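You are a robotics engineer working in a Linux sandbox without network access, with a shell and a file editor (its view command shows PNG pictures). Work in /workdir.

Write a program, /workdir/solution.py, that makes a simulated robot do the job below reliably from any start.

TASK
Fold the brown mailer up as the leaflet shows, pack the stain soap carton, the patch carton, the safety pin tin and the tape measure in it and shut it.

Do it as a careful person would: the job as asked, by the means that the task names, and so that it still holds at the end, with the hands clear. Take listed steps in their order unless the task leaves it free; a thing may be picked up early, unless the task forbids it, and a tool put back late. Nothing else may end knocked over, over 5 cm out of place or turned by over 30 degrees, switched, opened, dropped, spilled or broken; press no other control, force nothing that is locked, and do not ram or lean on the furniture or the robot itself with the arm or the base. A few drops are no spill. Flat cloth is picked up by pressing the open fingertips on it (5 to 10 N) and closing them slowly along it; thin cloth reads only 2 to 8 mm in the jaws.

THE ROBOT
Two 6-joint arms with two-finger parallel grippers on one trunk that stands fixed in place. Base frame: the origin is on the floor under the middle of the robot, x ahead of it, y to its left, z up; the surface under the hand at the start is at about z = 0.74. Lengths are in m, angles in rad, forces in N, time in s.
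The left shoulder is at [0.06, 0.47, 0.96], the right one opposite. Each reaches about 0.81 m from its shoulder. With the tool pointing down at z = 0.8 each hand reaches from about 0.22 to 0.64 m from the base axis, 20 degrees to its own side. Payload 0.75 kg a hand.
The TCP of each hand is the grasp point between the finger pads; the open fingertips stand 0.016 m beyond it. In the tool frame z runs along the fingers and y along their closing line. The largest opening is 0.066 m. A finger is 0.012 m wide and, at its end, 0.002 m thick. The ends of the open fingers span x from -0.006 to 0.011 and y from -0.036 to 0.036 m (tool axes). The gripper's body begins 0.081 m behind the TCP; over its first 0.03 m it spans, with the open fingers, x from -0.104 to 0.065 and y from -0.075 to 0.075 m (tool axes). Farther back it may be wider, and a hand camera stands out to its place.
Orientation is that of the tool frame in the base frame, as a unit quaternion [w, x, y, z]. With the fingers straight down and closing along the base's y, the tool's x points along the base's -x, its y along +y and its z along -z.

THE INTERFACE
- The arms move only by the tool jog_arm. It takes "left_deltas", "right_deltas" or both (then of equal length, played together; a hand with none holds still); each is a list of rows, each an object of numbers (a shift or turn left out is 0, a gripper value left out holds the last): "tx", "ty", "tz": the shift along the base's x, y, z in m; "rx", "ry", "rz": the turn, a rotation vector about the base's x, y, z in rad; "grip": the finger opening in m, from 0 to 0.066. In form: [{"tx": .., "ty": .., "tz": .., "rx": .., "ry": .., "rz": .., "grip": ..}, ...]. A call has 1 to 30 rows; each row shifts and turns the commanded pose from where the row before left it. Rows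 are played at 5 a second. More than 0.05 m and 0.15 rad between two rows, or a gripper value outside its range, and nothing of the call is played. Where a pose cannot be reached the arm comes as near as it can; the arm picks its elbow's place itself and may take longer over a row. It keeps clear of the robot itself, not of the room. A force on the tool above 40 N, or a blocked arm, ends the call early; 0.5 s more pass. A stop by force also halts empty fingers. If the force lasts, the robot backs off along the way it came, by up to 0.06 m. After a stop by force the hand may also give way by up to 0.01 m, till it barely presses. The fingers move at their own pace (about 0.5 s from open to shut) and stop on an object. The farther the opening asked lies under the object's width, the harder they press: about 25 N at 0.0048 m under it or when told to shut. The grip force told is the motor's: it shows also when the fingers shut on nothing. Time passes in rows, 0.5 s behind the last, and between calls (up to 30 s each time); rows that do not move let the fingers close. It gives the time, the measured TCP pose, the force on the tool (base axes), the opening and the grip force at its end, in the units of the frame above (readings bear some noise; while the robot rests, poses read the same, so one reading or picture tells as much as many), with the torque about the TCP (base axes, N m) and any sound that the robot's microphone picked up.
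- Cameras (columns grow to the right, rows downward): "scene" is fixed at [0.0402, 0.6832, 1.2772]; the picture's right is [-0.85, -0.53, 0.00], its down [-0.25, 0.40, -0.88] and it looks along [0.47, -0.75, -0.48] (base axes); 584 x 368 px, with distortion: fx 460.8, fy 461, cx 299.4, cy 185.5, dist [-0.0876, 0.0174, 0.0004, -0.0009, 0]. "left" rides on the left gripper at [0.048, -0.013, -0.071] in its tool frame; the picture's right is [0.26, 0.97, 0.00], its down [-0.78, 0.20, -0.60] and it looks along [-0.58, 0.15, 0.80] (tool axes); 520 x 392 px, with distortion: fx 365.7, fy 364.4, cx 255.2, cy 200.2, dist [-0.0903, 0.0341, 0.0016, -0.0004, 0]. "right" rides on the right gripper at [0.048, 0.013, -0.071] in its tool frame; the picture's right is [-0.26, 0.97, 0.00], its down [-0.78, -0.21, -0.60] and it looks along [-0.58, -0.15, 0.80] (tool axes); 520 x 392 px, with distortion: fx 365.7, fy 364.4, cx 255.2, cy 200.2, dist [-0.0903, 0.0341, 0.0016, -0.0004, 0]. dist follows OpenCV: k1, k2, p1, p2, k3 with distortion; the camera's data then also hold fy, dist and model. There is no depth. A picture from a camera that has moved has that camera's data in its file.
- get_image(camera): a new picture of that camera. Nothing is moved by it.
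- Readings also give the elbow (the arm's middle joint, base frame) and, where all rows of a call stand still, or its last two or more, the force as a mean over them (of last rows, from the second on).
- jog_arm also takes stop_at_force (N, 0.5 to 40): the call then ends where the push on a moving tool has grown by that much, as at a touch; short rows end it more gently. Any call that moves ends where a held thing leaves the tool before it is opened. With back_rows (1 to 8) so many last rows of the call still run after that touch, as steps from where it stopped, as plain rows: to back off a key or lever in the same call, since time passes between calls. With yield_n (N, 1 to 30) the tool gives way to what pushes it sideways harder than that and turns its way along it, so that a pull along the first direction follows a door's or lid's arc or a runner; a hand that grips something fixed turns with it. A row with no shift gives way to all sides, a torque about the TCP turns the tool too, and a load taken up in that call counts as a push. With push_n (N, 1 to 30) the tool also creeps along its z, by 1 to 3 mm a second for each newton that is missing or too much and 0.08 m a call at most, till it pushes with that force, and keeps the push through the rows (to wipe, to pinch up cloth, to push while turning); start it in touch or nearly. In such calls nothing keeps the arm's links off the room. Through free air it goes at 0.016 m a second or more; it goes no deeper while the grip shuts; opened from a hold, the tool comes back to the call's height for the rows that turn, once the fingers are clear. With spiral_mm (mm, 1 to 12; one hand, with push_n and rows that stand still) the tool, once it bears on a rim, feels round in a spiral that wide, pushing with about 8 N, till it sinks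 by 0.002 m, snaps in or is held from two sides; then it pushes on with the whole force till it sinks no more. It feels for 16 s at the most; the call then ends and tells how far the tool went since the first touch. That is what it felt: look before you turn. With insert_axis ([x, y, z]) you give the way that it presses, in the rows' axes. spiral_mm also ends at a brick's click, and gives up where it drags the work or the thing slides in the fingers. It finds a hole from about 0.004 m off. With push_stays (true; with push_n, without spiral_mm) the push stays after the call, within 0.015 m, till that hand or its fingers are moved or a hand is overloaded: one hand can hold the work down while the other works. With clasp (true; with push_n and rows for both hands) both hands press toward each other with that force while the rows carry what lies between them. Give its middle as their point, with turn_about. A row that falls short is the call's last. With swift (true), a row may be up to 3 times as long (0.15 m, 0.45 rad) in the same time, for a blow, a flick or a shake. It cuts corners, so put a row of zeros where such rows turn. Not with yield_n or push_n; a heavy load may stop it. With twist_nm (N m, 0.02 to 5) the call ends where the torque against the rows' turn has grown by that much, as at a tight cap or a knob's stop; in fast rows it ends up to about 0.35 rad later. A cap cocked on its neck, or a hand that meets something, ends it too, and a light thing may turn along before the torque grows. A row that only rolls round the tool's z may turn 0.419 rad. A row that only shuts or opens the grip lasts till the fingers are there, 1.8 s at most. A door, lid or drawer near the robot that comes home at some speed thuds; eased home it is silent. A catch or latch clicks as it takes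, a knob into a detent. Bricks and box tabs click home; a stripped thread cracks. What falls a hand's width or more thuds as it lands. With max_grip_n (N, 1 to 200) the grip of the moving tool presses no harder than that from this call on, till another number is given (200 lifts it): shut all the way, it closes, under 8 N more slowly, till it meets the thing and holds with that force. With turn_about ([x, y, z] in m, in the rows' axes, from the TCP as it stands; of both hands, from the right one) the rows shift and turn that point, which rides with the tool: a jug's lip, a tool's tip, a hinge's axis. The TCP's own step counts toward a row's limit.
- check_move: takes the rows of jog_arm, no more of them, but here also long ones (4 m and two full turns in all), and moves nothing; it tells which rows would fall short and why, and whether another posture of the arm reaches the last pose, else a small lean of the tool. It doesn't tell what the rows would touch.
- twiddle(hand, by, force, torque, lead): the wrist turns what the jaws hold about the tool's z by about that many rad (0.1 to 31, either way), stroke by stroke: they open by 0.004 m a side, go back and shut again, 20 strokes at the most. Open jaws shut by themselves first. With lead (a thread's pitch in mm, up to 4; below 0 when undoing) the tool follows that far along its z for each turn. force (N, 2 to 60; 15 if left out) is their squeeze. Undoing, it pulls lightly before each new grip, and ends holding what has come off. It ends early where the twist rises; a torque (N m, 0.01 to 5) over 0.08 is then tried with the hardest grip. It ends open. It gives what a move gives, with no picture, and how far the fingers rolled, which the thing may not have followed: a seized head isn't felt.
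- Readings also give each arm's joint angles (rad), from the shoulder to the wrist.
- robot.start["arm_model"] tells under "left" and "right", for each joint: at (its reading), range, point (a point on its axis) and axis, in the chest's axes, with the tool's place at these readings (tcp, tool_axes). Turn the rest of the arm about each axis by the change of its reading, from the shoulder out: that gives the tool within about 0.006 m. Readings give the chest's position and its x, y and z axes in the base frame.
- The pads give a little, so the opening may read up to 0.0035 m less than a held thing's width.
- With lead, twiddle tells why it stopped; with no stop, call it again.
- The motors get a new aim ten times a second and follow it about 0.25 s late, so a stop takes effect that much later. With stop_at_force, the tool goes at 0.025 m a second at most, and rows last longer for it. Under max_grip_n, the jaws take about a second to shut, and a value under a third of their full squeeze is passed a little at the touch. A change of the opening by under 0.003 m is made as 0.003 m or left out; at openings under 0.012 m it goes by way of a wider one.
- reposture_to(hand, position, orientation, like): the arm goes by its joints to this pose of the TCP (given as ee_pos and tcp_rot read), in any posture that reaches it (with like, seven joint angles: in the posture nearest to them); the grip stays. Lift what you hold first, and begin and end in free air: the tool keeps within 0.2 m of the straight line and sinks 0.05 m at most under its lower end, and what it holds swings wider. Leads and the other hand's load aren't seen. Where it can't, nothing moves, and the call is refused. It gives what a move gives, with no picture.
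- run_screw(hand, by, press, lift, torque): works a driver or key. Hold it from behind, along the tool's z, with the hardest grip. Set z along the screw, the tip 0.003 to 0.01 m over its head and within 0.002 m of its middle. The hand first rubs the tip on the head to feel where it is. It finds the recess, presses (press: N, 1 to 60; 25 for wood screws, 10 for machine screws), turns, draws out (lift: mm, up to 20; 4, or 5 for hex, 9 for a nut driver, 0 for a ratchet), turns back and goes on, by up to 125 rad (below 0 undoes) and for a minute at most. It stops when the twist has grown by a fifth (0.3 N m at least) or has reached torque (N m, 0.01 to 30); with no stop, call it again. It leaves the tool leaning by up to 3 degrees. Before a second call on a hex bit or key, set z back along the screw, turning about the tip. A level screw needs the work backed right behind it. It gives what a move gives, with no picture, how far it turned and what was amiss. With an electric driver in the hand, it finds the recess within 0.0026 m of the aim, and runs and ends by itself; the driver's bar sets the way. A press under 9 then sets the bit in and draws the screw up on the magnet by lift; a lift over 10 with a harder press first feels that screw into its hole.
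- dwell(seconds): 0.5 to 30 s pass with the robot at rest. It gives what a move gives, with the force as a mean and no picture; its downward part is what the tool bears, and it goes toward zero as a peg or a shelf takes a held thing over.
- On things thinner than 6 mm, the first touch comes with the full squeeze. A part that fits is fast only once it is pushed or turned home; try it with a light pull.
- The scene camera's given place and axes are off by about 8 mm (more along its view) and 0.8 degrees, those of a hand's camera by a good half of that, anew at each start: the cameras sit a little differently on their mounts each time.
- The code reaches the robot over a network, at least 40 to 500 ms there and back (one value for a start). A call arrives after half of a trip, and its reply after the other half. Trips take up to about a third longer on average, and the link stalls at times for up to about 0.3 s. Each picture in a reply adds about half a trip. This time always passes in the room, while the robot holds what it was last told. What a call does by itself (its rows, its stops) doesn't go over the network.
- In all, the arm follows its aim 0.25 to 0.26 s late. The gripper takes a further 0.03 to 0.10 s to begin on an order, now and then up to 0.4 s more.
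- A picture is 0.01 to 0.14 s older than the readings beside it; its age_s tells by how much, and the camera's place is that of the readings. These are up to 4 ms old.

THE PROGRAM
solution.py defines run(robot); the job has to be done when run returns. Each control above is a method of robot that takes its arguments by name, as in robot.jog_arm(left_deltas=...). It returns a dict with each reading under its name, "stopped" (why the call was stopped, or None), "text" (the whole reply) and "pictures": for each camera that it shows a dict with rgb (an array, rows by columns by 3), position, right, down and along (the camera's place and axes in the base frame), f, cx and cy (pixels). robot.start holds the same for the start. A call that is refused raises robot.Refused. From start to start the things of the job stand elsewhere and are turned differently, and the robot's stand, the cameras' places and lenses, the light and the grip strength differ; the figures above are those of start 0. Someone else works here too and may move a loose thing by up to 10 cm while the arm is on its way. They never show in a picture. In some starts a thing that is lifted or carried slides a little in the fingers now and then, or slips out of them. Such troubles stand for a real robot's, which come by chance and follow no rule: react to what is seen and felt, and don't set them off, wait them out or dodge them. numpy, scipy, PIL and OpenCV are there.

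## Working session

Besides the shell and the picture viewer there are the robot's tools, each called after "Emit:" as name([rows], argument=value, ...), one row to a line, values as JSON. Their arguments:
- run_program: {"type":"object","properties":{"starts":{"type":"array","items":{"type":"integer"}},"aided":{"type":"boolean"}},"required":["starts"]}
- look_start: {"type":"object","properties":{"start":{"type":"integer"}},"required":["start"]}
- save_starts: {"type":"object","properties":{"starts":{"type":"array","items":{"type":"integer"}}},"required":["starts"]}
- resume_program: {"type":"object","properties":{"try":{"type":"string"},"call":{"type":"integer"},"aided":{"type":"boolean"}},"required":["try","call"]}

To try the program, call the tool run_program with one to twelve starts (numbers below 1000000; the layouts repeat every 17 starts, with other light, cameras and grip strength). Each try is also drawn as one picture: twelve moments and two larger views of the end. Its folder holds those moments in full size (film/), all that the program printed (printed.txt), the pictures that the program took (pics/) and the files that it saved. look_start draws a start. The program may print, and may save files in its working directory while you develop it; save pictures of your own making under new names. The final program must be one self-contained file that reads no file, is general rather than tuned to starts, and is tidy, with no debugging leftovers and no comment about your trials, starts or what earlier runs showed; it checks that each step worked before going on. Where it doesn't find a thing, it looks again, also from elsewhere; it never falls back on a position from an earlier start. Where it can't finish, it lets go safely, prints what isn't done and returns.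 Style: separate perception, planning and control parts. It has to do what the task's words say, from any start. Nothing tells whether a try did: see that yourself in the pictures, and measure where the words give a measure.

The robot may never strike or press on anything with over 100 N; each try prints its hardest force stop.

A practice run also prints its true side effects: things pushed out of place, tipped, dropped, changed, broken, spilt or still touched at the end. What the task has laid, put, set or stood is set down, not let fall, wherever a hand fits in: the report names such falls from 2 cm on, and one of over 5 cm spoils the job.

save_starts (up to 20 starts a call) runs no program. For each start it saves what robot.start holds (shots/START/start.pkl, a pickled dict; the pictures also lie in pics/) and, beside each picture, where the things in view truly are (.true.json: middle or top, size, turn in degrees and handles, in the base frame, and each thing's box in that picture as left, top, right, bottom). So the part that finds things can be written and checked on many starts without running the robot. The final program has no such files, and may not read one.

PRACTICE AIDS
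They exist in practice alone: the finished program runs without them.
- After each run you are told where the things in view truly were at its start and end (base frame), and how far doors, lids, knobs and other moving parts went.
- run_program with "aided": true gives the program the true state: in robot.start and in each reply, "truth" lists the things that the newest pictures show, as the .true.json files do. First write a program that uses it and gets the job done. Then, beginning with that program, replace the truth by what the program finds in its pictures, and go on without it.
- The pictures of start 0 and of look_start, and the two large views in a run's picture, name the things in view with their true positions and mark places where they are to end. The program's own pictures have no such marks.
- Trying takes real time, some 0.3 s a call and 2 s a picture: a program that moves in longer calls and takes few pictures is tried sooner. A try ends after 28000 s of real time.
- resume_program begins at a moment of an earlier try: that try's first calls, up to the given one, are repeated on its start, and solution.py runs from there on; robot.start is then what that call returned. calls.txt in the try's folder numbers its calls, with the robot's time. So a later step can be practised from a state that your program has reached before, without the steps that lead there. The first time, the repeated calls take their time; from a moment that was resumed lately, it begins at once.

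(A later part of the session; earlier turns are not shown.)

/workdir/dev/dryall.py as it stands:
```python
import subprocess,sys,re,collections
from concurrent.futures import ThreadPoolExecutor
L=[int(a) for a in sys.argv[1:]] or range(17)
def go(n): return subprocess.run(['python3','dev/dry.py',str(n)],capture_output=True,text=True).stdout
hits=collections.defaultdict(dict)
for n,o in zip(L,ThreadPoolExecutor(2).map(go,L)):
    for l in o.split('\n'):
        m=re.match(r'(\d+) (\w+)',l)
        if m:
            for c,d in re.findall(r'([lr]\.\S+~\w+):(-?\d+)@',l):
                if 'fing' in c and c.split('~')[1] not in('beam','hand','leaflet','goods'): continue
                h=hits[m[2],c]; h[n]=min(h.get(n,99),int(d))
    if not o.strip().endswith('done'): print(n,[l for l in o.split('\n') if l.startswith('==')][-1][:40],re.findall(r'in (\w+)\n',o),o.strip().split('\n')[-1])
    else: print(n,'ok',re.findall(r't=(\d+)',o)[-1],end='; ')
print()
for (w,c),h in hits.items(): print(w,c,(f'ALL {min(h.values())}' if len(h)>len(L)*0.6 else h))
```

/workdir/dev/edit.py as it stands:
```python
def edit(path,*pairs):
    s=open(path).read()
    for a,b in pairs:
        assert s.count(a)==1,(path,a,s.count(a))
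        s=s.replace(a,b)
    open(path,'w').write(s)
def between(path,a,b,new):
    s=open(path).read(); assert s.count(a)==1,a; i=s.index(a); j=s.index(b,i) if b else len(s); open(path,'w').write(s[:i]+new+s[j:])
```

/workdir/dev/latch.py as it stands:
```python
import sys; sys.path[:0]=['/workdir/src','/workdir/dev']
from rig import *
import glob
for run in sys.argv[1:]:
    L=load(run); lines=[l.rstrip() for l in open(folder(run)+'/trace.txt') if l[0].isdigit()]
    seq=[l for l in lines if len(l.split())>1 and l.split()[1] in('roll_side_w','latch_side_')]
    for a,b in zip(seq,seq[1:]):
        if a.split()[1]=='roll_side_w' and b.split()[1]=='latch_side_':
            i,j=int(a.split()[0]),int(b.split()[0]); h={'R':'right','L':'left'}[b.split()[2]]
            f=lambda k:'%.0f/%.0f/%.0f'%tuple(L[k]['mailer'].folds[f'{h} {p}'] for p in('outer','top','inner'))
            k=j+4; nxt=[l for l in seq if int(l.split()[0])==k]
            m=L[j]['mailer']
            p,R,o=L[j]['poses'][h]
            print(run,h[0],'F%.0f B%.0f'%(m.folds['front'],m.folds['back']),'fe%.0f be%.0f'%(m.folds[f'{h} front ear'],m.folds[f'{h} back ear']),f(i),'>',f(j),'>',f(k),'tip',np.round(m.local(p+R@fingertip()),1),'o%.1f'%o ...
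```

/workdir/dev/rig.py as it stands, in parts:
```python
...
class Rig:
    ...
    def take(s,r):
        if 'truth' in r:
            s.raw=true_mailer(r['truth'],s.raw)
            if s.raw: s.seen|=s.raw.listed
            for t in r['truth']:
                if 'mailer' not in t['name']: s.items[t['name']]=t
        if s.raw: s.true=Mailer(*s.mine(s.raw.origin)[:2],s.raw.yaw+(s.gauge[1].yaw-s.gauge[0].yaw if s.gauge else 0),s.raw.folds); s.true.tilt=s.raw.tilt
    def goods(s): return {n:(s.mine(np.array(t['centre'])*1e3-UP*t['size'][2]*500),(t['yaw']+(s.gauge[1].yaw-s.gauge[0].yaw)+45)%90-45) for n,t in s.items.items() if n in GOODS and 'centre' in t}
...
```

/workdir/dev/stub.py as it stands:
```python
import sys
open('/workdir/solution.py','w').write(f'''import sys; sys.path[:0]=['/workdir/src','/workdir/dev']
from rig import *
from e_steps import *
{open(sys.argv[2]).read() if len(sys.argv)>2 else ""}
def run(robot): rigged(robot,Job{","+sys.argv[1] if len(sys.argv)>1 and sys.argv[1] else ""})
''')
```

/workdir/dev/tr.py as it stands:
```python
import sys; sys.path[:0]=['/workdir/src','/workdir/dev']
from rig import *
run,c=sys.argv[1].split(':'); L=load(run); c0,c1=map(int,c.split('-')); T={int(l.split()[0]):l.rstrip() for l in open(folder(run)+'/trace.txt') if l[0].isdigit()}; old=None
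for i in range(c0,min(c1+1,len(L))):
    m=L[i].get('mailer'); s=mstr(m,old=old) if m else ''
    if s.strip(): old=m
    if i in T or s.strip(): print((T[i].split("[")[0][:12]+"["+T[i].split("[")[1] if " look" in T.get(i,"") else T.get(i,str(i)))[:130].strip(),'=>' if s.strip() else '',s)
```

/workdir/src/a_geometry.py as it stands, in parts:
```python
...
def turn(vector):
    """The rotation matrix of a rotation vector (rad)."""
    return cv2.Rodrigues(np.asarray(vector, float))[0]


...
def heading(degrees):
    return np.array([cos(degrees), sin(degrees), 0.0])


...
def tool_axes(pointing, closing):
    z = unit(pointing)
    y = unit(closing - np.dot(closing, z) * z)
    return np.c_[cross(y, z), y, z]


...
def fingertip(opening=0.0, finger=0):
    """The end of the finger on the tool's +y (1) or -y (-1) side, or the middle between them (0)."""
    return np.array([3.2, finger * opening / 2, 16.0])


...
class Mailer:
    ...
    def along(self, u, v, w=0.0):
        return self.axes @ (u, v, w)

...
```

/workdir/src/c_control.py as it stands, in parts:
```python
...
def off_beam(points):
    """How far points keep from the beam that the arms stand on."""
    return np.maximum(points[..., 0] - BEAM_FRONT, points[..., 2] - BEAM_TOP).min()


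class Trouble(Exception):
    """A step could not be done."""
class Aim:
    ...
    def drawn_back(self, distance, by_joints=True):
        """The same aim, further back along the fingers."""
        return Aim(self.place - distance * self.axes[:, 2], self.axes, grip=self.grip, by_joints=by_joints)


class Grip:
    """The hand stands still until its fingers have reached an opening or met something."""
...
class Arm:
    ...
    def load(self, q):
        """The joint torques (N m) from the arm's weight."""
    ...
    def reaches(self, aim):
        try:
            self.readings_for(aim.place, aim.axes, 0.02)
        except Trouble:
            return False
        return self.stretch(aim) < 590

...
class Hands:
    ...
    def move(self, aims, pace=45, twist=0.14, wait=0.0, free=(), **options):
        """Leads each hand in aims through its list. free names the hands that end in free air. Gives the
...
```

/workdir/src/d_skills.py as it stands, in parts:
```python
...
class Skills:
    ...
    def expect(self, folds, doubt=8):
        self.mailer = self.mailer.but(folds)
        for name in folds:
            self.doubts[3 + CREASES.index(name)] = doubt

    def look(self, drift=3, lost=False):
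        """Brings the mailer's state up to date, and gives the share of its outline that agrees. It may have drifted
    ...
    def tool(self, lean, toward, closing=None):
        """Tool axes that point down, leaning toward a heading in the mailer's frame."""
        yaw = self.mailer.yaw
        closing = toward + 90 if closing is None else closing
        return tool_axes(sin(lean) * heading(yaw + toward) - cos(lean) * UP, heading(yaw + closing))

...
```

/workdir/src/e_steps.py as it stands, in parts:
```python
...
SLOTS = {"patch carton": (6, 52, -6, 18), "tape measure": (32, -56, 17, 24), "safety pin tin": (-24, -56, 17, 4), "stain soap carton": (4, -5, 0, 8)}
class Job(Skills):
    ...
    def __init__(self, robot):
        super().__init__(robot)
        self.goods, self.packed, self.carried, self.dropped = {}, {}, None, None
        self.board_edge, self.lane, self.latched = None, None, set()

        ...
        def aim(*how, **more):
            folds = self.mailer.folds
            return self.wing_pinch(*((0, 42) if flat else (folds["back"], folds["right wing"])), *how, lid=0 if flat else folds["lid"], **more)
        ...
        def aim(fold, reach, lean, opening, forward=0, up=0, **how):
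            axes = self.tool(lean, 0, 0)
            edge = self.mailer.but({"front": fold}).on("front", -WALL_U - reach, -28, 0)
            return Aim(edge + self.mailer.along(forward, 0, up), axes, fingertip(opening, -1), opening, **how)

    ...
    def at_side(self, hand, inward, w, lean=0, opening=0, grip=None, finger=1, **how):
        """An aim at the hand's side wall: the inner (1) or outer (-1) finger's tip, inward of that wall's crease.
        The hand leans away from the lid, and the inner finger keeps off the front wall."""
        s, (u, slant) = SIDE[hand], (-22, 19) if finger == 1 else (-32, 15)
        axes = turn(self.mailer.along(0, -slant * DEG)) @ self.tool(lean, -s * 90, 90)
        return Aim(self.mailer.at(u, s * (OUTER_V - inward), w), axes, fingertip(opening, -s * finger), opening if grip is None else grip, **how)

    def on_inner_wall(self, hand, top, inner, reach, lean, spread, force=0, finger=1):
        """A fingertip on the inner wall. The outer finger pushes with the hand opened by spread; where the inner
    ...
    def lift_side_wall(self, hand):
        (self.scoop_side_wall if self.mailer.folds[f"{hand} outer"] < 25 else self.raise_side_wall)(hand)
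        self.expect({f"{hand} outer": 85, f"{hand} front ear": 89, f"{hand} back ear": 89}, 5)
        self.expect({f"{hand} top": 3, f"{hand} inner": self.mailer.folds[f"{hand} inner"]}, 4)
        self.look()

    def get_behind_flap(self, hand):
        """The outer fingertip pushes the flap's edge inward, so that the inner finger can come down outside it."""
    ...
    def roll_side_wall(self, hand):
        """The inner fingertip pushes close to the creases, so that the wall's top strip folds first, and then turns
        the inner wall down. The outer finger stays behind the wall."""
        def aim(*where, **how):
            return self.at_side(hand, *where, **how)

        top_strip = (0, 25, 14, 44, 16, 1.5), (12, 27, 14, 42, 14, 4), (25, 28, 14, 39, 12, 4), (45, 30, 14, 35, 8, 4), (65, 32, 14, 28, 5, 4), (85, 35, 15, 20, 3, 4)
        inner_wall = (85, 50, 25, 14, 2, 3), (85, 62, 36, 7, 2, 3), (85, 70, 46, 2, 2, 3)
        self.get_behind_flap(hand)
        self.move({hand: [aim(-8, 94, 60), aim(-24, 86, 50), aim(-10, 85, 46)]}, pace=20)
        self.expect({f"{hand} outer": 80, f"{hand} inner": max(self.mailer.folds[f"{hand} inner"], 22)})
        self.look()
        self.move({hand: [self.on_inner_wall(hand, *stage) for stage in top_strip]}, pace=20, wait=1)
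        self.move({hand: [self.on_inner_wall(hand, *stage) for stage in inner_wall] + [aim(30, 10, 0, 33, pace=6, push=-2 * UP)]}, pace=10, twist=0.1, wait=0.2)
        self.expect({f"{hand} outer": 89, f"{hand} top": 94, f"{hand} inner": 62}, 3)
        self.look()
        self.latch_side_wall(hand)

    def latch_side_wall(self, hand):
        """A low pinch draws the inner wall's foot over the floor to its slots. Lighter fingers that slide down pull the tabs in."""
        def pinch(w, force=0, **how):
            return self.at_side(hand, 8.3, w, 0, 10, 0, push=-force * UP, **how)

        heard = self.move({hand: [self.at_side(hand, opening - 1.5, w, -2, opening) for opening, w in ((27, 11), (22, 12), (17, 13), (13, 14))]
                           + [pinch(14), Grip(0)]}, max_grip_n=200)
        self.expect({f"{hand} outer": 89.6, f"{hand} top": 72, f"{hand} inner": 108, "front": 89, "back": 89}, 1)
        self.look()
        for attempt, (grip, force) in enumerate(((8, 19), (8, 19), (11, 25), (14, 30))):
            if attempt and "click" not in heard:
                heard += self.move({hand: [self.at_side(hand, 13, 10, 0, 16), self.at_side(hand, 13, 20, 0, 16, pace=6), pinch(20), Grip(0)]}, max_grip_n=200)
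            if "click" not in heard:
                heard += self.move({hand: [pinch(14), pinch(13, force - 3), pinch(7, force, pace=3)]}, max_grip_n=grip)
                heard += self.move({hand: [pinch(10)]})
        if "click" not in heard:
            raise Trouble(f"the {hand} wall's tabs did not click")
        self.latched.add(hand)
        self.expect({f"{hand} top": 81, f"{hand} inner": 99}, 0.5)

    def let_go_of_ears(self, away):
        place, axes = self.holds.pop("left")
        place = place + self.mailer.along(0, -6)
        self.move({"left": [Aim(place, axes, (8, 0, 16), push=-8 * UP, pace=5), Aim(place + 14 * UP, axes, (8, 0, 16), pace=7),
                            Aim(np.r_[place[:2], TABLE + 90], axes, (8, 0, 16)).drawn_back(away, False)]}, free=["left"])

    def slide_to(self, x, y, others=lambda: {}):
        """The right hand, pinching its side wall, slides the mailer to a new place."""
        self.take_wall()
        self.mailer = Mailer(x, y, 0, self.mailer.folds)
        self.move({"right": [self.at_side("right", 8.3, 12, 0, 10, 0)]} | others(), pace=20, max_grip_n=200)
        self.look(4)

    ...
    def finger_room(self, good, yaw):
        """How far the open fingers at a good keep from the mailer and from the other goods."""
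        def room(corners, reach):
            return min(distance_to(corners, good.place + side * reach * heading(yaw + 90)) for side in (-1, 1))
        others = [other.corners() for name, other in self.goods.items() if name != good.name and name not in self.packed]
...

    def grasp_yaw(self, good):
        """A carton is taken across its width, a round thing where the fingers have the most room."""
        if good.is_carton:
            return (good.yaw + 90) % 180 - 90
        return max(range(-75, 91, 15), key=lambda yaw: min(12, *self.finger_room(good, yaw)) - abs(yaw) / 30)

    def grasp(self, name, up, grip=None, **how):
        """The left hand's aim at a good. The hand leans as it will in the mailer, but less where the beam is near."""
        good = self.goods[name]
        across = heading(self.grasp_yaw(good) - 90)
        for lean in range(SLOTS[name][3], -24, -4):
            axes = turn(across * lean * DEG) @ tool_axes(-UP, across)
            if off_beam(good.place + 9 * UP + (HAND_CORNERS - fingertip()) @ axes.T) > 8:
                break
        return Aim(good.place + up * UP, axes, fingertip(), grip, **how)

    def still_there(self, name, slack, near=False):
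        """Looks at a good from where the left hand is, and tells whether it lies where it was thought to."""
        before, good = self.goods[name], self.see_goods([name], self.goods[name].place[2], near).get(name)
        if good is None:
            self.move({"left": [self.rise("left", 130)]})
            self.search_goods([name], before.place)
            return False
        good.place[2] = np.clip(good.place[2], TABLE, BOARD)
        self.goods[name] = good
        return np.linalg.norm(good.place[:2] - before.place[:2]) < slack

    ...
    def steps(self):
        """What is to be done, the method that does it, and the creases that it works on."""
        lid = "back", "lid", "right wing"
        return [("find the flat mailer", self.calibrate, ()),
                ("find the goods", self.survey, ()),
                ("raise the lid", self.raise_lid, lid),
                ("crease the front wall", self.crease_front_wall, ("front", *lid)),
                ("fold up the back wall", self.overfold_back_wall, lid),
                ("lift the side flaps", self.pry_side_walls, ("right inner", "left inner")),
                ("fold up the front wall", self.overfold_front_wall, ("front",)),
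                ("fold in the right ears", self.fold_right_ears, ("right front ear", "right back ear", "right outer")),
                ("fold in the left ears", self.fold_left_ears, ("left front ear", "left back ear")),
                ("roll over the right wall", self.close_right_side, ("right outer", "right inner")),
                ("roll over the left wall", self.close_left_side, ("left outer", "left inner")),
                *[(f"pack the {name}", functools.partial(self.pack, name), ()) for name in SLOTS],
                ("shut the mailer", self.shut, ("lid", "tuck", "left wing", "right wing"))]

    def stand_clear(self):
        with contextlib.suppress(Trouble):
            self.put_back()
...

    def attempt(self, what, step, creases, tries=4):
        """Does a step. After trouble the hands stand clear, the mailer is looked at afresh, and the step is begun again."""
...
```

```bash
cd /workdir && python - <<'EOF'
import sys; sys.path.insert(0,'dev')
from edit import *
between('src/e_steps.py','    def grasp_yaw(','    def still_there(','''    def choose_grasp(self, name):
        """A carton is taken across its width, a round thing where the fingers have the most room."""
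        def merit(yaw):
            self.grasp_yaw = yaw
            reached = all(self.hands["left"].reaches(self.grasp(name, up)) for up in (8, 80))
            return 100 * reached + min(12, *self.finger_room(good, yaw)) - abs(yaw) / 30
        good = self.goods[name]
        self.grasp_yaw = max((good.yaw % 180, good.yaw % 180 - 180) if good.is_carton else range(-75, 91, 15), key=merit)

    def grasp(self, name, up, grip=None, **how):
        """The left hand's aim at a good. The hand leans as it will in the mailer, but less where the beam is near."""
        good = self.goods[name]
        across = heading(self.grasp_yaw - 90 + good.is_carton * ((good.yaw - self.grasp_yaw + 90) % 180 - 90))
        for lean in range(SLOTS[name][3], -24, -4):
            axes = turn(across * lean * DEG) @ tool_axes(-UP, across)
            if off_beam(good.place + 9 * UP + (HAND_CORNERS - fingertip()) @ axes.T) > 8:
                break
        return Aim(good.place + up * UP, axes, fingertip(), grip, **how)

''')
edit('src/e_steps.py',
('''            good = self.goods[name]
            if self.finger_room(good, self.grasp_yaw(good))[0] < -8:
''','''            good = self.goods[name]
            self.choose_grasp(name)
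            if self.finger_room(good, self.grasp_yaw)[0] < -8:
'''),
('''        self.goods, self.packed, self.carried, self.dropped = {}, {}, None, None
''','''        self.goods, self.packed, self.carried, self.dropped, self.grasp_yaw = {}, {}, None, None, 0
'''),
('''        self.get_behind_flap(hand)
        self.move({hand: [aim(-8, 94, 60), aim(-24, 86, 50), aim(-10, 85, 46)]}, pace=20)
        self.expect({f"{hand} outer": 80, f"{hand} inner": max(self.mailer.folds[f"{hand} inner"], 22)})
        self.look()
        self.move({hand: [self.on_inner_wall(hand, *stage) for stage in top_strip]}, pace=20, wait=1)
''','''        if self.mailer.folds[f"{hand} top"] + self.mailer.folds[f"{hand} inner"] < 65:
            self.get_behind_flap(hand)
            self.move({hand: [aim(-8, 94, 60), aim(-24, 86, 50), aim(-10, 85, 46)]}, pace=20)
            self.expect({f"{hand} outer": 80, f"{hand} inner": max(self.mailer.folds[f"{hand} inner"], 22)})
            self.look()
        else:
            top_strip = (25, 28, 14, 39, 6, 0), *top_strip[3:]
        self.move({hand: [self.on_inner_wall(hand, *stage) for stage in top_strip]}, pace=20, wait=1)
        self.expect({f"{hand} top": 47, f"{hand} inner": 37})
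'''),
('''        self.expect({f"{hand} top": 3, f"{hand} inner": self.mailer.folds[f"{hand} inner"]}, 4)
''','''        self.expect({name: self.mailer.folds[name] for name in (f"{hand} top", f"{hand} inner")}, 4)
'''),
('''        heard = self.move({hand: [self.at_side(hand, opening - 1.5, w, -2, opening) for opening, w in ((27, 11), (22, 12), (17, 13), (13, 14))]
                           + [pinch(14), Grip(0)]}, max_grip_n=200)
''','''        way = [self.at_side(hand, opening - 1.5, w, -2, opening) for opening, w in ((27, 11), (22, 12), (17, 13), (13, 14))]
        heard = self.move({hand: way + [pinch(14), Grip(0)]} | ({"left": [self.on_ears(0, 2, 7)]} if "left" in self.holds else {}), max_grip_n=200)
'''),
('''        if "click" not in heard:
            raise Trouble(f"the {hand} wall's tabs did not click")
''','''        if "click" not in heard:
            self.expect({f"{hand} outer": 50, f"{hand} top": 47, f"{hand} inner": 60})
            raise Trouble(f"the {hand} wall's tabs did not click")
'''))
between('src/e_steps.py','    def let_go_of_ears(','    def slide_to(','''    def on_ears(self, inward, up, force=0, **how):
        place, axes = self.holds["left"]
        return Aim(place + self.mailer.along(0, -inward, up), axes, (8, 0, 16), push=-force * UP, **how)

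    def let_go_of_ears(self, away):
        way = [self.on_ears(6, 0, 8, pace=5), self.on_ears(6, 14, pace=7), self.on_ears(6, TABLE + 90 - self.holds["left"][0][2]).drawn_back(away, False)]
        del self.holds["left"]
        self.move({"left": way}, free=["left"])

''')
EOF
sed -i 's/^        self.expect({f"{hand} top": 47, f"{hand} inner": 37})\n//' src/e_steps.py; grep -n '"{hand} top": 47' src/e_steps.py
```

```text
293:        self.expect({f"{hand} top": 47, f"{hand} inner": 37})
315:            self.expect({f"{hand} outer": 50, f"{hand} top": 47, f"{hand} inner": 60})
```

```bash
cd /workdir && python - <<'EOF'
import sys; sys.path.insert(0,'dev')
from edit import *
edit('src/e_steps.py',
('''            top_strip = (25, 28, 14, 39, 6, 0), *top_strip[3:]
''','''            self.move({hand: [aim(-4, 55, lean, opening, finger=-1) for lean, opening in ((48, 54), (44, 42), (40, 32))]}, pace=20)
            top_strip = top_strip[3:]
'''),
('''        self.expect({f"{hand} top": 47, f"{hand} inner": 37})
''',''),
('''self.close_right_side, ("right outer", "right inner")),''','''self.close_right_side, ("right outer", "right top", "right inner")),'''),
('''self.close_left_side, ("left outer", "left inner")),''','''self.close_left_side, ("left outer", "left top", "left inner")),'''))
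EOF
python dev/dryall.py 0 10 14 2>&1 | cut -c1-200 | tail -30; python dev/stub.py "run='73.31',mark='fold_left_ears',until='close_left_side'"
```

```text
fold_ears l.d405~lw ALL 3
fold_ears l.rail~lw ALL -2
raise_side_ l.rail~lw ALL 3
raise_side_ r.cam~ri ALL 1
get_behind_ l.rail~lw ALL 3
roll_side_w l.rail~lw ALL 3
roll_side_w r.cam~ri ALL -2
roll_side_w r.rail~ri ALL -12
roll_side_w r.body~ri ALL -25
roll_side_w r.d405~ri ALL -3
latch_side_ l.rail~lw ALL 2
let_go_of_e l.rail~lw ALL -4
roll_side_w l.cam~li ALL -2
roll_side_w l.rail~li ALL -12
roll_side_w l.body~li ALL -25
roll_side_w l.d405~li ALL -3
slide_to r.d405~rw ALL 0
bend_tuck r.wrist~beam ALL 10
bend_tuck r.cam~beam ALL 11
tuck_in r.cam~L ALL -5
tuck_in r.cam~T ALL -11
tuck_in r.cam~rw ALL 4
tuck_in r.rail~T ALL -12
tuck_in r.body~T ALL -15
raise_lid l.rail~beam {10: 8}
slide_to l.rail~lt {10: 4}
slide_to l.rail~li {10: -12}
slide_to l.body~li {10: -13}
slide_to l.cam~li {10: -1}
take l.d405~beam ALL 9
```

Emit:
resume_program(try="073_start31", call=195, aided=true)

```text
start 31: the program ran to its end; ended at 385 s after 67 calls; force stops 0; side effects: none; picture: runs/074_start31/film.png
truly, at the start (base frame, m): brown mailer middle [0.298, -0.194, 0.741], turned -74.0 degrees; stain soap carton middle [0.303, 0.182, 0.757], turned 0.0 degrees; brown mailer inside top [0.302, -0.193, 0.743], turned -74.0 degrees; patch carton middle [0.425, 0.098, 0.756], turned 0.0 degrees; safety pin tin middle [0.303, 0.098, 0.757], turned -90.0 degrees; tape measure middle [0.427, 0.182, 0.756], turned 0.0 degrees; brown mailer back wall middle [0.392, -0.167, 0.741], turned to -0.0 degrees (shut 90.0, open 0.0); goods board middle [0.365, 0.14, 0.744], turned -90.0 degrees; brown mailer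 left back ear middle [0.355, -0.043, 0.741], turned to 0.0 degrees (shut 90.0, open 0.0); brown mailer left outer wall middle [0.261, -0.065, 0.741], turned to 0.0 degrees (shut 90.0, open 0.0); brown mailer left wall top middle [0.251, -0.031, 0.741], turned to 0.0 degrees (shut 90.0, open 0.0); brown mailer lid middle [0.485, -0.141, 0.741], turned to 0.0 degrees (shut 90.0, open 0.0); brown mailer front wall middle [0.204, -0.221, 0.741], turned to 0.0 degrees (shut 90.0, open 0.0); brown mailer left lid wing middle [0.455, -0.029, 0.741], turned to 0.0 degrees (shut 90.0, open 0.0); brown mailer left inner wall middle [0.242, 0.002, 0.741], turned to 0.0 degrees (shut 90.0, open 0.0); brown mailer left front ear middle [0.169, -0.096, 0.741], turned to -0.0 degrees (shut 90.0, open 0.0)
truly, at the end (base frame, m): brown mailer middle [0.371, -0.134, 0.741], turned -89.0 degrees; stain soap carton middle [0.303, 0.182, 0.757], turned 0.0 degrees; patch carton middle [0.425, 0.098, 0.756], turned 0.0 degrees; safety pin tin middle [0.303, 0.098, 0.757], turned -90.0 degrees; tape measure middle [0.427, 0.182, 0.756], turned 0.0 degrees; brown mailer right wall top middle [0.372, -0.234, 0.805], turned to 80.0 degrees (shut 90.0, open 0.0); brown mailer left wall top middle [0.37, -0.034, 0.805], turned to 81.6 degrees (shut 90.0, open 0.0); brown mailer right inner wall middle [0.372, -0.231, 0.775], turned to 99.2 degrees (shut 90.0, open 0.0); brown mailer right outer wall middle [0.372, -0.238, 0.773], turned to 89.6 degrees (shut 90.0, open 0.0); brown mailer right lid wing middle [0.433, -0.249, 0.871], turned to 2.4 degrees (shut 90.0, open 0.0); brown mailer left lid wing middle [0.432, -0.018, 0.871], turned to -1.1 degrees (shut 90.0, open 0.0); brown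 mailer left inner wall middle [0.37, -0.038, 0.774], turned to 97.7 degrees (shut 90.0, open 0.0); brown mailer left front ear middle [0.333, -0.035, 0.772], turned to 89.6 degrees (shut 90.0, open 0.0); brown mailer left outer wall middle [0.37, -0.031, 0.773], turned to 89.6 degrees (shut 90.0, open 0.0); brown mailer lid middle [0.433, -0.134, 0.869], turned to 3.1 degrees (shut 90.0, open 0.0); brown mailer front wall middle [0.304, -0.135, 0.773], turned to 89.3 degrees (shut 90.0, open 0.0)
truly, parts that move: brown mailer back wall turns from 90 (shut) to 0 (open) degrees: -0 at the start, -0 to 90.8 on the way, 90.5 at the end; brown mailer left back ear turns from 90 (shut) to 0 (open) degrees: 0 at the start, -11.4 to 159.3 on the way, 89.3 at the end; brown mailer left outer wall turns from 90 (shut) to 0 (open) degrees: 0 at the start, -0.1 to 90.4 on the way, 89.6 at the end; brown mailer left wall top turns from 90 (shut) to 0 (open) degrees: 0 at the start, -1 to 97.8 on the way, 81.6 at the end; brown mailer lid turns from 90 (shut) to 0 (open) degrees: 0 at the start, -2.9 to 9 on the way, 3.1 at the end; brown mailer front wall turns from 90 (shut) to 0 (open) degrees: 0 at the start, 0 to 136.9 on the way, 89.3 at the end; brown mailer left lid wing turns from 90 (shut) to 0 (open) degrees: 0 at the start, -8.8 to 0.8 on the way, -1.1 at the end; brown mailer left inner wall turns from 90 (shut) to 0 (open) degrees: 0 at the start, 0 to 109.6 on the way, 97.7 at the end
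The mailer is folded, packed and shut.
done
```

```bash
cd /workdir && python dev/tr.py 74.31:200-232 | cut -c1-190; python dev/latch.py 74.31
```

```text
200 draw_ears L 3,75,58 e3,4,-3 F-1,4,16 o45 => @393,-200,-0.5 F=90 B=90 L=4 lfe=83 lbe=86 li=19 lw=-1 rfe=87 rbe=87 ro=47 rt=-1 ri=17 rw=3
201 square_wall R -14,-36,150 e-1,2,-3 F-1,1,-3 o36 => L=1
202 raise_side_ R -54,-207,119 e1,0,1 F3,-0,-2 o66 => L=3
205   look @[502 0.96] d0,2,0.1 dF=-6 dlbe=-3 drfe=3  
206 raise_side_ R -39,-131,56 e-0,-1,-0 F-2,-1,3 o66  
207 raise_side_ R -39,-87,82 e-0,0,-1 F-2,-2,1 o66 => rfe=90 rbe=90 ro=90 rt=-3 ri=11
210   look @[335 0.97] dF=-4 drt=5 dri=5  
211 get_behind_ R -34,-87,94 e-2,2,0 F-2,1,4 o0 => rt=8 ri=33
212 roll_side_w R -23,-112,85 e-1,1,-0 F3,-2,-2 o0 => rbe=89 ro=82 rt=3 ri=23
215   look r[337 0.96] dF=-4  
216 roll_side_w R -22,-95,53 e-1,1,-2 F-1,-0,2 o27 g1 => ro=90 rt=88 ri=38
217 roll_side_w R -22,-90,9 e0,0,-1 F-1,-2,2 o33 => ro=89 rt=98 ri=60
220   look @[343 0.97] d-2,0,0.3 dF=-3 drt=-5  
221 latch_side_ L 4,72,57 e1,3,-7 F3,-2,3 o46 | R -22,-98,13 e-0,2,-1 F2,3,-5 o8 => @390,-196,-1.0 tilt1 lfe=87 lbe=89 ro=90 rt=70 ri=110
222 => tilt1 
223 => tilt1 
224   look @[340 0.94] d0,-2,0.4 dlfe=-3 => tilt1 
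225 latch_side_ L 2,70,57 e-0,2,-7 F4,-2,1 o46 | R -24,-100,5 e-2,0,-2 F-5,-1,18 o9 g9  heard: click, click => @388,-197,-1.4 lfe=86 lbe=87 rt=80 ri=100
226 latch_side_ L 2,70,57 e-0,2,-7 F2,-1,2 o46 | R -23,-99,8 e-1,1,-2 F0,-1,-3 o9 g9 => @389,-196,-0.9 tilt1 lfe=87 lbe=88
227 let_go_of_e L 6,134,120 e3,3,-3 F5,-4,-2 o46 => @391,-196,-0.9 tilt1 
228 slide_to R -23,-98,10 e-1,2,-2 F2,2,-2 o8 => @379,-216,-0.1 tilt1 
229 => tilt1 
230 => tilt1 
231   look @[389 0.87] d2,-3,0.1 dlfe=-4 => tilt1 
232 scoop_side_ L -52,253,77 e-0,-2,0 F2,-3,-2 o66 => tilt1 
74.31 l F90 B91 fe87 be89 1/-0/19 > 1/-0/19 > 1/-0/19 tip [ 3.4 68.6 56.8] o45.7 ydir [1. 0. 0.] 2,70,57 e-0,2,-7 F4,-2,1 o46 | R CLICK
74.31 l F90 B90 fe90 be89 89/98/59 > 90/70/110 > 90/82/99 tip [-21.2 100.   12.9] o8.2 ydir [-0.  1.  0.] -24,101,2 e-2,1,-5 F0,1,16 o9 g8 heard: CLICK
```

```bash
cd /workdir && cat >> dev/rig.py <<'EOF'
def at_call(job,rig,run,n):
    """state as at call n of a run (after a mark was loaded)"""
    L=load(run); rig.log=[{k:v for k,v in e.items() if k!='picture'} for e in L[:n+1]]
    lk=[e['look'] for e in L[:n+1] if 'look' in e][-1]; job.mailer,job.doubts=copy.deepcopy(lk[2]),lk[3].copy()
    for h,(c,g,q) in L[n]['cmd'].items():
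        a=job.hands[h]; a.command,a.goal,a.q=c,g.copy(),q.copy(); a.opening=L[n]['poses'][h][2]; a.slip[:]=0; a.push=np.zeros(3)
    rig.raw=None; rig.take(rig.start)
EOF
cat > /tmp/x.py <<'EOF'
def script(job,rig):
    at_call(job,rig,'73.31',220); m=job.mailer
    job.holds={'left':(m.at(0,EAR_V-28,57.4),job.tool(68,-90))}; job.hands['left'].push=-15*UP
    job.latch_side_wall('right')
    job.expect({"right outer": 50, "right top": 47, "right inner": 60})
EOF
python dev/stub.py "run='73.31',mark='fold_left_ears',script=script" /tmp/x.py
```

```text
(no output)
```

Emit:
resume_program(try="073_start31", call=220, aided=true)

```text
start 31: the program ran to its end; ended at 344 s after 6 calls; force stops 0; side effects: kit mailer is still touched; kit mailer right side is still touched; kit mailer right inner is still touched; kit mailer front is still touched; kit mailer left front ear is still touched; picture: runs/075_start31/film.png
truly, at the start (base frame, m): brown mailer middle [0.298, -0.194, 0.741], turned -74.0 degrees; stain soap carton middle [0.303, 0.182, 0.757], turned 0.0 degrees; brown mailer inside top [0.302, -0.193, 0.743], turned -74.0 degrees; patch carton middle [0.425, 0.098, 0.756], turned 0.0 degrees; safety pin tin middle [0.303, 0.098, 0.757], turned -90.0 degrees; tape measure middle [0.427, 0.182, 0.756], turned 0.0 degrees; brown mailer back wall middle [0.392, -0.167, 0.741], turned to -0.0 degrees (shut 90.0, open 0.0); goods board middle [0.365, 0.14, 0.744], turned -90.0 degrees; brown mailer left back ear middle [0.355, -0.043, 0.741], turned to 0.0 degrees (shut 90.0, open 0.0); brown mailer left outer wall middle [0.261, -0.065, 0.741], turned to 0.0 degrees (shut 90.0, open 0.0); brown mailer left wall top middle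 [0.251, -0.031, 0.741], turned to 0.0 degrees (shut 90.0, open 0.0); brown mailer lid middle [0.485, -0.141, 0.741], turned to 0.0 degrees (shut 90.0, open 0.0); brown mailer front wall middle [0.204, -0.221, 0.741], turned to 0.0 degrees (shut 90.0, open 0.0); brown mailer left lid wing middle [0.455, -0.029, 0.741], turned to 0.0 degrees (shut 90.0, open 0.0); brown mailer left inner wall middle [0.242, 0.002, 0.741], turned to 0.0 degrees (shut 90.0, open 0.0); brown mailer left front ear middle [0.169, -0.096, 0.741], turned to -0.0 degrees (shut 90.0, open 0.0)
truly, at the end (base frame, m): brown mailer middle [0.388, -0.191, 0.743], turned -90.0 degrees; stain soap carton middle [0.303, 0.182, 0.757], turned 0.0 degrees; patch carton middle [0.425, 0.098, 0.756], turned 0.0 degrees; safety pin tin middle [0.303, 0.098, 0.757], turned -90.0 degrees; tape measure middle [0.427, 0.182, 0.756], turned 0.0 degrees; brown mailer right front ear middle [0.352, -0.291, 0.774], turned to 89.6 degrees (shut 90.0, open 0.0); brown mailer right outer wall middle [0.388, -0.294, 0.776], turned to 89.7 degrees (shut 90.0, open 0.0); brown mailer right inner wall middle [0.388, -0.288, 0.777], turned to 99.5 degrees (shut 90.0, open 0.0); brown mailer right wall top middle [0.388, -0.291, 0.807], turned to 80.8 degrees (shut 90.0, open 0.0); brown mailer left back ear middle [0.424, -0.087, 0.771], turned to 82.4 degrees (shut 90.0, open 0.0); brown mailer left front ear middle [0.351, -0.088, 0.772], turned to 83.2 degrees (shut 90.0, open 0.0); brown mailer right back ear middle [0.424, -0.291, 0.774], turned to 89.6 degrees (shut 90.0, open 0.0); brown mailer left outer wall middle [0.387, -0.056, 0.742], turned to 0.7 degrees (shut 90.0, open 0.0); brown mailer left lid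 wing middle [0.449, -0.074, 0.871], turned to -1.2 degrees (shut 90.0, open 0.0); brown mailer left wall top middle [0.387, -0.021, 0.742], turned to -0.2 degrees (shut 90.0, open 0.0); brown mailer front wall middle [0.322, -0.191, 0.774], turned to 90.3 degrees (shut 90.0, open 0.0)
truly, parts that move: brown mailer back wall turns from 90 (shut) to 0 (open) degrees: -0 at the start, -0 to 89.3 on the way, 89.2 at the end; brown mailer left back ear turns from 90 (shut) to 0 (open) degrees: 0 at the start, 0 to 87.6 on the way, 82.4 at the end; brown mailer left outer wall turns from 90 (shut) to 0 (open) degrees: 0 at the start, 0 to 0.8 on the way, 0.7 at the end; brown mailer left wall top turns from 90 (shut) to 0 (open) degrees: 0 at the start, -0.2 to 0 on the way, -0.2 at the end; brown mailer lid turns from 90 (shut) to 0 (open) degrees: 0 at the start, 0 to 2.6 on the way, 2.6 at the end; brown mailer front wall turns from 90 (shut) to 0 (open) degrees: 0 at the start, 0 to 91.1 on the way, 90.3 at the end; brown mailer left lid wing turns from 90 (shut) to 0 (open) degrees: 0 at the start, -7.3 to 0 on the way, -1.2 at the end; brown mailer left inner wall turns from 90 (shut) to 0 (open) degrees: 0 at the start, 0 to 19.3 on the way, 19.3 at the end
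done
```

```bash
cd /workdir && python dev/tr.py 75.31:220-240 | cut -c1-190; cat > /tmp/x.py <<'EOF'
def script(job,rig):
    at_call(job,rig,'73.31',235); m=job.mailer
    job.holds={'left':(m.at(0,EAR_V-28,57.4),job.tool(68,-90))}; job.hands['left'].push=-15*UP
    job.expect({"right outer": 50, "right top": 47, "right inner": 60})
    job.stand_clear(); job.at_work=("right outer", "right top", "right inner"); job.look(10,lost=True)
    job.attempt('roll',job.close_right_side,job.at_work,2)
EOF
python dev/stub.py "run='73.31',mark='fold_left_ears',script=script" /tmp/x.py
```

```text
220 => @392,-200,-0.4 F=91 B=90 L=3 lfe=83 lbe=87 li=19 lw=-1 rfe=90 rbe=90 ro=89 rt=98 ri=61 rw=3
221 latch_side_ L 4,75,57 e4,5,-6 F4,-3,4 o45 | R -22,-99,14 e0,1,-0 F2,4,-2 o8 => @391,-197,-0.6 F=90 lbe=83 li=0 ro=90 rt=70 ri=110 rw=0
224   look @[337 0.96] dlbe=4  
225 latch_side_ L 3,74,58 e3,4,-6 F5,-3,4 o45 | R -24,-100,5 e-2,-0,-2 F-1,0,18 o9 g9  heard: click, click => @389,-198,-0.8 lfe=82 lbe=82 rt=81 ri=100
226 latch_side_ L 2,73,58 e2,4,-6 F3,-2,4 o45 | R -24,-101,7 e-2,-1,-3 F2,1,-3 o9 g9 => tilt1 lfe=83
```

Emit:
resume_program(try="073_start31", call=235, aided=true)

```text
start 31: the program ran to its end; ended at 380 s after 11 calls; force stops 0; side effects: none; picture: runs/076_start31/film.png
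truly, at the start (base frame, m): brown mailer middle [0.298, -0.194, 0.741], turned -74.0 degrees; stain soap carton middle [0.303, 0.182, 0.757], turned 0.0 degrees; brown mailer inside top [0.302, -0.193, 0.743], turned -74.0 degrees; patch carton middle [0.425, 0.098, 0.756], turned 0.0 degrees; safety pin tin middle [0.303, 0.098, 0.757], turned -90.0 degrees; tape measure middle [0.427, 0.182, 0.756], turned 0.0 degrees; brown mailer back wall middle [0.392, -0.167, 0.741], turned to -0.0 degrees (shut 90.0, open 0.0); goods board middle [0.365, 0.14, 0.744], turned -90.0 degrees; brown mailer left back ear middle [0.355, -0.043, 0.741], turned to 0.0 degrees (shut 90.0, open 0.0); brown mailer left outer wall middle [0.261, -0.065, 0.741], turned to 0.0 degrees (shut 90.0, open 0.0); brown mailer left wall top middle [0.251, -0.031, 0.741], turned to 0.0 degrees (shut 90.0, open 0.0); brown mailer lid middle [0.485, -0.141, 0.741], turned to 0.0 degrees (shut 90.0, open 0.0); brown mailer front wall middle [0.204, -0.221, 0.741], turned to 0.0 degrees (shut 90.0, open 0.0); brown mailer left lid wing middle [0.455, -0.029, 0.741], turned to 0.0 degrees (shut 90.0, open 0.0); brown mailer left inner wall middle [0.242, 0.002, 0.741], turned to 0.0 degrees (shut 90.0, open 0.0); brown mailer left front ear middle [0.169, -0.096, 0.741], turned to -0.0 degrees (shut 90.0, open 0.0)
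truly, at the end (base frame, m): brown mailer middle [0.383, -0.192, 0.741], turned -91.0 degrees; stain soap carton middle [0.303, 0.182, 0.757], turned 0.0 degrees; brown mailer inside top [0.387, -0.193, 0.743], turned -91.0 degrees; patch carton middle [0.425, 0.098, 0.756], turned 0.0 degrees; safety pin tin middle [0.303, 0.098, 0.757], turned -90.0 degrees; tape measure middle [0.427, 0.182, 0.756], turned 0.0 degrees; goods board middle [0.365, 0.14, 0.744], turned -90.0 degrees; brown mailer right lid wing middle [0.465, -0.309, 0.87], turned to 2.7 degrees (shut 90.0, open 0.0); brown mailer left inner wall middle [0.386, 0.01, 0.753], turned to 19.3 degrees (shut 90.0, open 0.0); brown mailer right wall top middle [0.381, -0.334, 0.794], turned to 50.6 degrees (shut 90.0, open 0.0); brown mailer left lid wing middle [0.47, -0.078, 0.87], turned to -1.2 degrees (shut 90.0, open 0.0); brown mailer right inner wall middle [0.382, -0.304, 0.805], turned to 63.0 degrees (shut 90.0, open 0.0); brown mailer left wall top middle [0.386, -0.023, 0.742], turned to -0.2 degrees (shut 90.0, open 0.0); brown mailer right outer wall middle [0.382, -0.316, 0.766], turned to 51.4 degrees (shut 90.0, open 0.0); brown mailer left front ear middle [0.342, -0.088, 0.777], turned to 81.7 degrees (shut 90.0, open 0.0); brown mailer right front ear middle [0.339, -0.293, 0.777], turned to 87.4 degrees (shut 90.0, open 0.0)
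truly, parts that move: brown mailer back wall turns from 90 (shut) to 0 (open) degrees: -0 at the start, -0 to 90.6 on the way, 80.1 at the end; brown mailer left back ear turns from 90 (shut) to 0 (open) degrees: 0 at the start, 0 to 88.6 on the way, 70.6 at the end; brown mailer left outer wall turns from 90 (shut) to 0 (open) degrees: 0 at the start, 0 to 2.1 on the way, 0.8 at the end; brown mailer left wall top turns from 90 (shut) to 0 (open) degrees: 0 at the start, -0.2 to 0 on the way, -0.2 at the end; brown mailer lid turns from 90 (shut) to 0 (open) degrees: 0 at the start, 0 to 3.8 on the way, 3.8 at the end; brown mailer front wall turns from 90 (shut) to 0 (open) degrees: 0 at the start, 0 to 91.4 on the way, 78.6 at the end; brown mailer left lid wing turns from 90 (shut) to 0 (open) degrees: 0 at the start, -1.2 to 0 on the way, -1.2 at the end; brown mailer left inner wall turns from 90 (shut) to 0 (open) degrees: 0 at the start, 0 to 19.3 on the way, 19.3 at the end
call 246  f script: script(job,rig)
               ~~~~~~^^^^^^^^^
  File "solution.py", line 9, in script
    job.attempt('roll',job.close_right_side,job.at_work,2)
    ~~~~~~~~~~~^^^^^^^^^^^^^^^^^^^^^^^^^^^^^^^^^^^^^^^^^^^
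TypeError: rigged.<locals>.attempted() takes 3 positional arguments but 4 were given
```

```bash
cd /workdir && python dev/tr.py 76.31:235-300 | cut -c1-190
```

```text
235 TROUBLE None => @387,-199,-1.6 tilt1 F=91 B=90 L=3 lfe=86 lbe=75 li=19 lw=-1 rfe=90 rbe=90 ro=90 rt=70 ri=110 rw=3
236 let_go R -27,-101,14 e-2,-0,-2 F1,1,-4 o23 g1 => tilt1 li=0 rbe=0 ri=104 rw=0
237 let_go R -48,-100,81 e-0,0,-1 F3,1,-2 o23 => tilt2 ro=87 rt=65 ri=76 rw=3
238 let_go R -49,-102,197 e-1,-1,-3 F1,-0,-2 o23 => tilt2 li=19
239 let_go R -25,-332,230 e1,1,1 F-1,1,0 o66 => tilt1 rt=54 ri=72
240 let_go L 1,72,62 e0,1,-2 F3,-5,-3 o59 => @385,-199,-1.8 F=79 B=80 lfe=82 lbe=71 rfe=87
241 let_go L 2,136,91 e1,1,-1 F4,-3,-3 o59  
242 let_go L 1,137,199 e-1,1,-1 F1,-0,-3 o59  
243 let_go L -31,331,229 e-1,-1,-0 F4,-4,-0 o66 => ro=51 rt=51 ri=63
246   look @[792 0.98] d-2,0,0.1 dlfe=4 dlbe=15 drt=3 dri=-9  
```

```bash
cd /workdir && cat > /tmp/x.py <<'EOF'
def script(job,rig):
    at_call(job,rig,'76.31',246); job.holds={}
    job.attempt('roll',job.close_right_side,("right outer", "right top", "right inner"))
EOF
python dev/stub.py "run='73.31',mark='fold_left_ears',script=script" /tmp/x.py
```

```text
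(no output)
```

Emit:
resume_program(try="076_start31", call=246, aided=true)

```text
start 31: the program ran to its end; ended at 452 s after 40 calls; force stops 0; side effects: kit mailer is still touched; kit mailer right side is still touched; kit mailer right inner is still touched; picture: runs/077_start31/film.png
truly, at the start (base frame, m): brown mailer middle [0.298, -0.194, 0.741], turned -74.0 degrees; stain soap carton middle [0.303, 0.182, 0.757], turned 0.0 degrees; brown mailer inside top [0.302, -0.193, 0.743], turned -74.0 degrees; patch carton middle [0.425, 0.098, 0.756], turned 0.0 degrees; safety pin tin middle [0.303, 0.098, 0.757], turned -90.0 degrees; tape measure middle [0.427, 0.182, 0.756], turned 0.0 degrees; brown mailer back wall middle [0.392, -0.167, 0.741], turned to -0.0 degrees (shut 90.0, open 0.0); goods board middle [0.365, 0.14, 0.744], turned -90.0 degrees; brown mailer left back ear middle [0.355, -0.043, 0.741], turned to 0.0 degrees (shut 90.0, open 0.0); brown mailer left outer wall middle [0.261, -0.065, 0.741], turned to 0.0 degrees (shut 90.0, open 0.0); brown mailer left wall top middle [0.251, -0.031, 0.741], turned to 0.0 degrees (shut 90.0, open 0.0); brown mailer lid middle [0.485, -0.141, 0.741], turned to 0.0 degrees (shut 90.0, open 0.0); brown mailer front wall middle [0.204, -0.221, 0.741], turned to 0.0 degrees (shut 90.0, open 0.0); brown mailer left lid wing middle [0.455, -0.029, 0.741], turned to 0.0 degrees (shut 90.0, open 0.0); brown mailer left inner wall middle [0.242, 0.002, 0.741], turned to 0.0 degrees (shut 90.0, open 0.0); brown mailer left front ear middle [0.169, -0.096, 0.741], turned to -0.0 degrees (shut 90.0, open 0.0)
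truly, at the end (base frame, m): brown mailer middle [0.382, -0.196, 0.743], turned -94.0 degrees; stain soap carton middle [0.303, 0.182, 0.757], turned 0.0 degrees; patch carton middle [0.425, 0.098, 0.756], turned 0.0 degrees; safety pin tin middle [0.303, 0.098, 0.757], turned -90.0 degrees; tape measure middle [0.427, 0.182, 0.756], turned 0.0 degrees; brown mailer right front ear middle [0.339, -0.293, 0.774], turned to 89.6 degrees (shut 90.0, open 0.0); brown mailer right outer wall middle [0.375, -0.299, 0.776], turned to 89.7 degrees (shut 90.0, open 0.0); brown mailer right inner wall middle [0.376, -0.292, 0.777], turned to 100.1 degrees (shut 90.0, open 0.0); brown mailer right wall top middle [0.375, -0.295, 0.808], turned to 80.3 degrees (shut 90.0, open 0.0); brown mailer right back ear middle [0.413, -0.298, 0.775], turned to 89.6 degrees (shut 90.0, open 0.0); brown mailer left lid wing middle [0.456, -0.084, 0.871], turned to 1.2 degrees (shut 90.0, open 0.0); brown mailer front wall middle [0.316, -0.191, 0.774], turned to 90.5 degrees (shut 90.0, open 0.0); brown mailer left front ear middle [0.352, -0.085, 0.771], turned to 74.3 degrees (shut 90.0, open 0.0); brown mailer left back ear middle [0.428, -0.092, 0.773], turned to 78.1 degrees (shut 90.0, open 0.0); brown mailer back wall middle [0.45, -0.2, 0.775], turned to 88.0 degrees (shut 90.0, open 0.0); brown mailer left inner wall middle [0.396, 0.006, 0.752], turned to 19.2 degrees (shut 90.0, open 0.0)
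truly, parts that move: brown mailer back wall turns from 90 (shut) to 0 (open) degrees: -0 at the start, -0 to 90.3 on the way, 88 at the end; brown mailer left back ear turns from 90 (shut) to 0 (open) degrees: 0 at the start, 0 to 78.1 on the way, 78.1 at the end; brown mailer left outer wall turns from 90 (shut) to 0 (open) degrees: 0 at the start, 0 to 2.3 on the way, 0.7 at the end; brown mailer left wall top turns from 90 (shut) to 0 (open) degrees: 0 at the start, -0.2 to 0 on the way, -0.2 at the end; brown mailer lid turns from 90 (shut) to 0 (open) degrees: 0 at the start, 0 to 3.8 on the way, 3.5 at the end; brown mailer front wall turns from 90 (shut) to 0 (open) degrees: 0 at the start, 0 to 92 on the way, 90.5 at the end; brown mailer left lid wing turns from 90 (shut) to 0 (open) degrees: 0 at the start, -1.2 to 1.9 on the way, 1.2 at the end; brown mailer left inner wall turns from 90 (shut) to 0 (open) degrees: 0 at the start, 0 to 19.3 on the way, 19.2 at the end
done
```

```bash
cd /workdir && python dev/tr.py 77.31:246-330 | cut -c1-190 | head -50
```

```text
246 => @385,-199,-1.7 F=79 B=81 L=3 lfe=82 lbe=71 li=19 lw=-1 rfe=87 ro=51 rt=51 ri=63 rw=3
247 hold_base R -9,-333,231 e1,-0,1 F2,-0,0 o66  
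248 hold_base R -9,-51,137 F-3,-2,0 o36 => rbe=86
249 hold_base R -16,-41,3 e0,-1,0 F1,1,20 o36  
250 draw_ears L -2,58,77 e-2,-2,-1 F-4,5,2 o66  
251 draw_ears L -2,62,53 e-2,2,2 F-6,8,20 o13 g3 => F=92 B=88 lfe=80 lw=1 rfe=89
252 let_go_of_e L 2,61,79 e2,7,-15 F5,-5,-5 o12 => @388,-203,-4.7 F=78 B=86 lfe=82 rfe=87 rt=52
253 draw_ears L -0,70,84 e-0,-1,5 F-3,2,2 o66 => B=80
254 draw_ears L 4,76,58 e4,5,-3 F-1,4,16 o46 => F=92 lfe=76 rfe=89
255 square_wall R -14,-41,156 e1,2,3 F-0,1,-2 o36  
256 raise_side_ R -54,-204,123 e1,0,-0 F3,-0,-3 o66 => rt=50
259   look @[519 0.93] d-1,2,0.4 dF=-8 dlfe=10 dlbe=15 drt=3 dri=-5  
260 raise_side_ R -37,-129,59 e2,-1,-1 F1,-1,1 o66  
261 raise_side_ R -37,-92,84 e1,-5,0 F-2,-6,2 o66 => @389,-203,-4.4 lfe=78 rfe=90 rbe=88 ro=85 rt=48 ri=61
264   look @[447 0.91] dF=-6 dlfe=9 dlbe=15 drfe=-7 drt=5 dri=-4  
265 roll_side_w R -35,-96,65 e0,-1,-0 F-1,-0,-2 o32 => @389,-201,-4.3 tilt2 lfe=82 lo=2 rbe=93 ro=90
266 roll_side_w R -20,-96,54 e0,-1,-1 F-1,0,1 o28 => @389,-202,-4.1 lfe=78 lo=1 rbe=90 ro=88 rt=54 ri=77
267 roll_side_w R -17,-90,14 e5,-1,4 F1,-2,6 o32 g4 => B=81 ro=89 rt=50 ri=107
270   look @[381 0.92] d-2,-1,0.5 dF=-5 dlfe=10 dlbe=15 drfe=-7 drt=41 dri=-45 => rt=51
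271 latch_side_ L -4,79,58 e3,5,-5 F1,-2,3 o46 | R -22,-100,14 e0,-0,0 F3,4,-5 o8 => @387,-202,-5.0 tilt1 B=83 ro=90 rt=59 ri=121
272 => tilt1 
273 => tilt1 
274   look @[367 0.95] dF=-3 dlfe=9 dlbe=14 drfe=-7 drt=13 dri=-13 => tilt1 
275 latch_side_ L -5,79,58 e3,5,-6 F3,-2,2 o46 | R -25,-102,5 e-3,-2,-2 F1,1,14 o9 g8 => @385,-204,-6.1 lfe=76 rt=65 ri=115
276 latch_side_ L -5,79,59 e3,5,-5 F1,-1,3 o46 | R -24,-102,9 e-2,-1,-1 F2,2,-2 o9 g7 => @385,-203,-5.7 tilt1 lfe=78
277 latch_side_ L -5,79,58 e2,5,-6 F1,-2,2 o46 | R -21,-100,17 e1,-0,-3 F1,3,-5 o8 => @385,-201,-4.9 tilt2 lo=2 rt=69 ri=111
278 latch_side_ L -6,79,58 e2,5,-6 F2,-3,3 o46 | R -25,-103,4 e-3,-3,-2 F-4,-0,20 o9 g8 => @383,-204,-5.9 lfe=71 lo=1 rt=73 ri=107
279 latch_side_ L -6,79,58 e2,5,-6 F2,-3,2 o46 | R -24,-103,8 e-2,-2,-2 F1,2,-2 o9 g8 => @384,-204,-5.4 tilt1 
280 latch_side_ L -7,79,57 e1,5,-6 F2,-2,2 o46 | R -22,-99,19 e1,1,-1 F2,2,-5 o8 => @384,-199,-4.8 tilt2 lfe=74 lo=2
281 latch_side_ L -7,79,57 e1,5,-6 F3,-2,2 o46 | R -25,-101,5 e-2,-1,-2 F-0,2,22 o9 g10 => @382,-202,-5.7 B=84 lfe=68 lbe=69 lo=1 rt=79 ri=101
282 latch_side_ L -7,79,57 e1,5,-6 F2,-1,2 o46 | R -24,-102,8 e-2,-2,-2 F1,1,-3 o9 g11 => @383,-202,-5.3 tilt1 
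283 latch_side_ L -8,79,57 e0,5,-6 F1,-2,2 o46 | R -22,-100,18 e-0,0,-2 F3,3,-4 o8 => @383,-201,-5.1 tilt2 lfe=69 lo=2
284 latch_side_ L -7,79,57 e0,5,-7 F1,-1,3 o46 | R -25,-102,4 e-3,-2,-3 F-2,1,32 o9 g13  heard: click, click => @382,-203,-5.8 B=88 lfe=64 lo=1 rt=80 ri=100
285 latch_side_ L -8,79,57 e0,5,-6 F0,-0,3 o46 | R -22,-102,8 e-0,-2,-2 F2,1,-2 o9 g12 => @383,-202,-4.9 tilt1 lfe=65
286 let_go_of_e L -8,136,125 e3,-1,2 F4,-4,-2 o46 => tilt1 lfe=74 lbe=78
```

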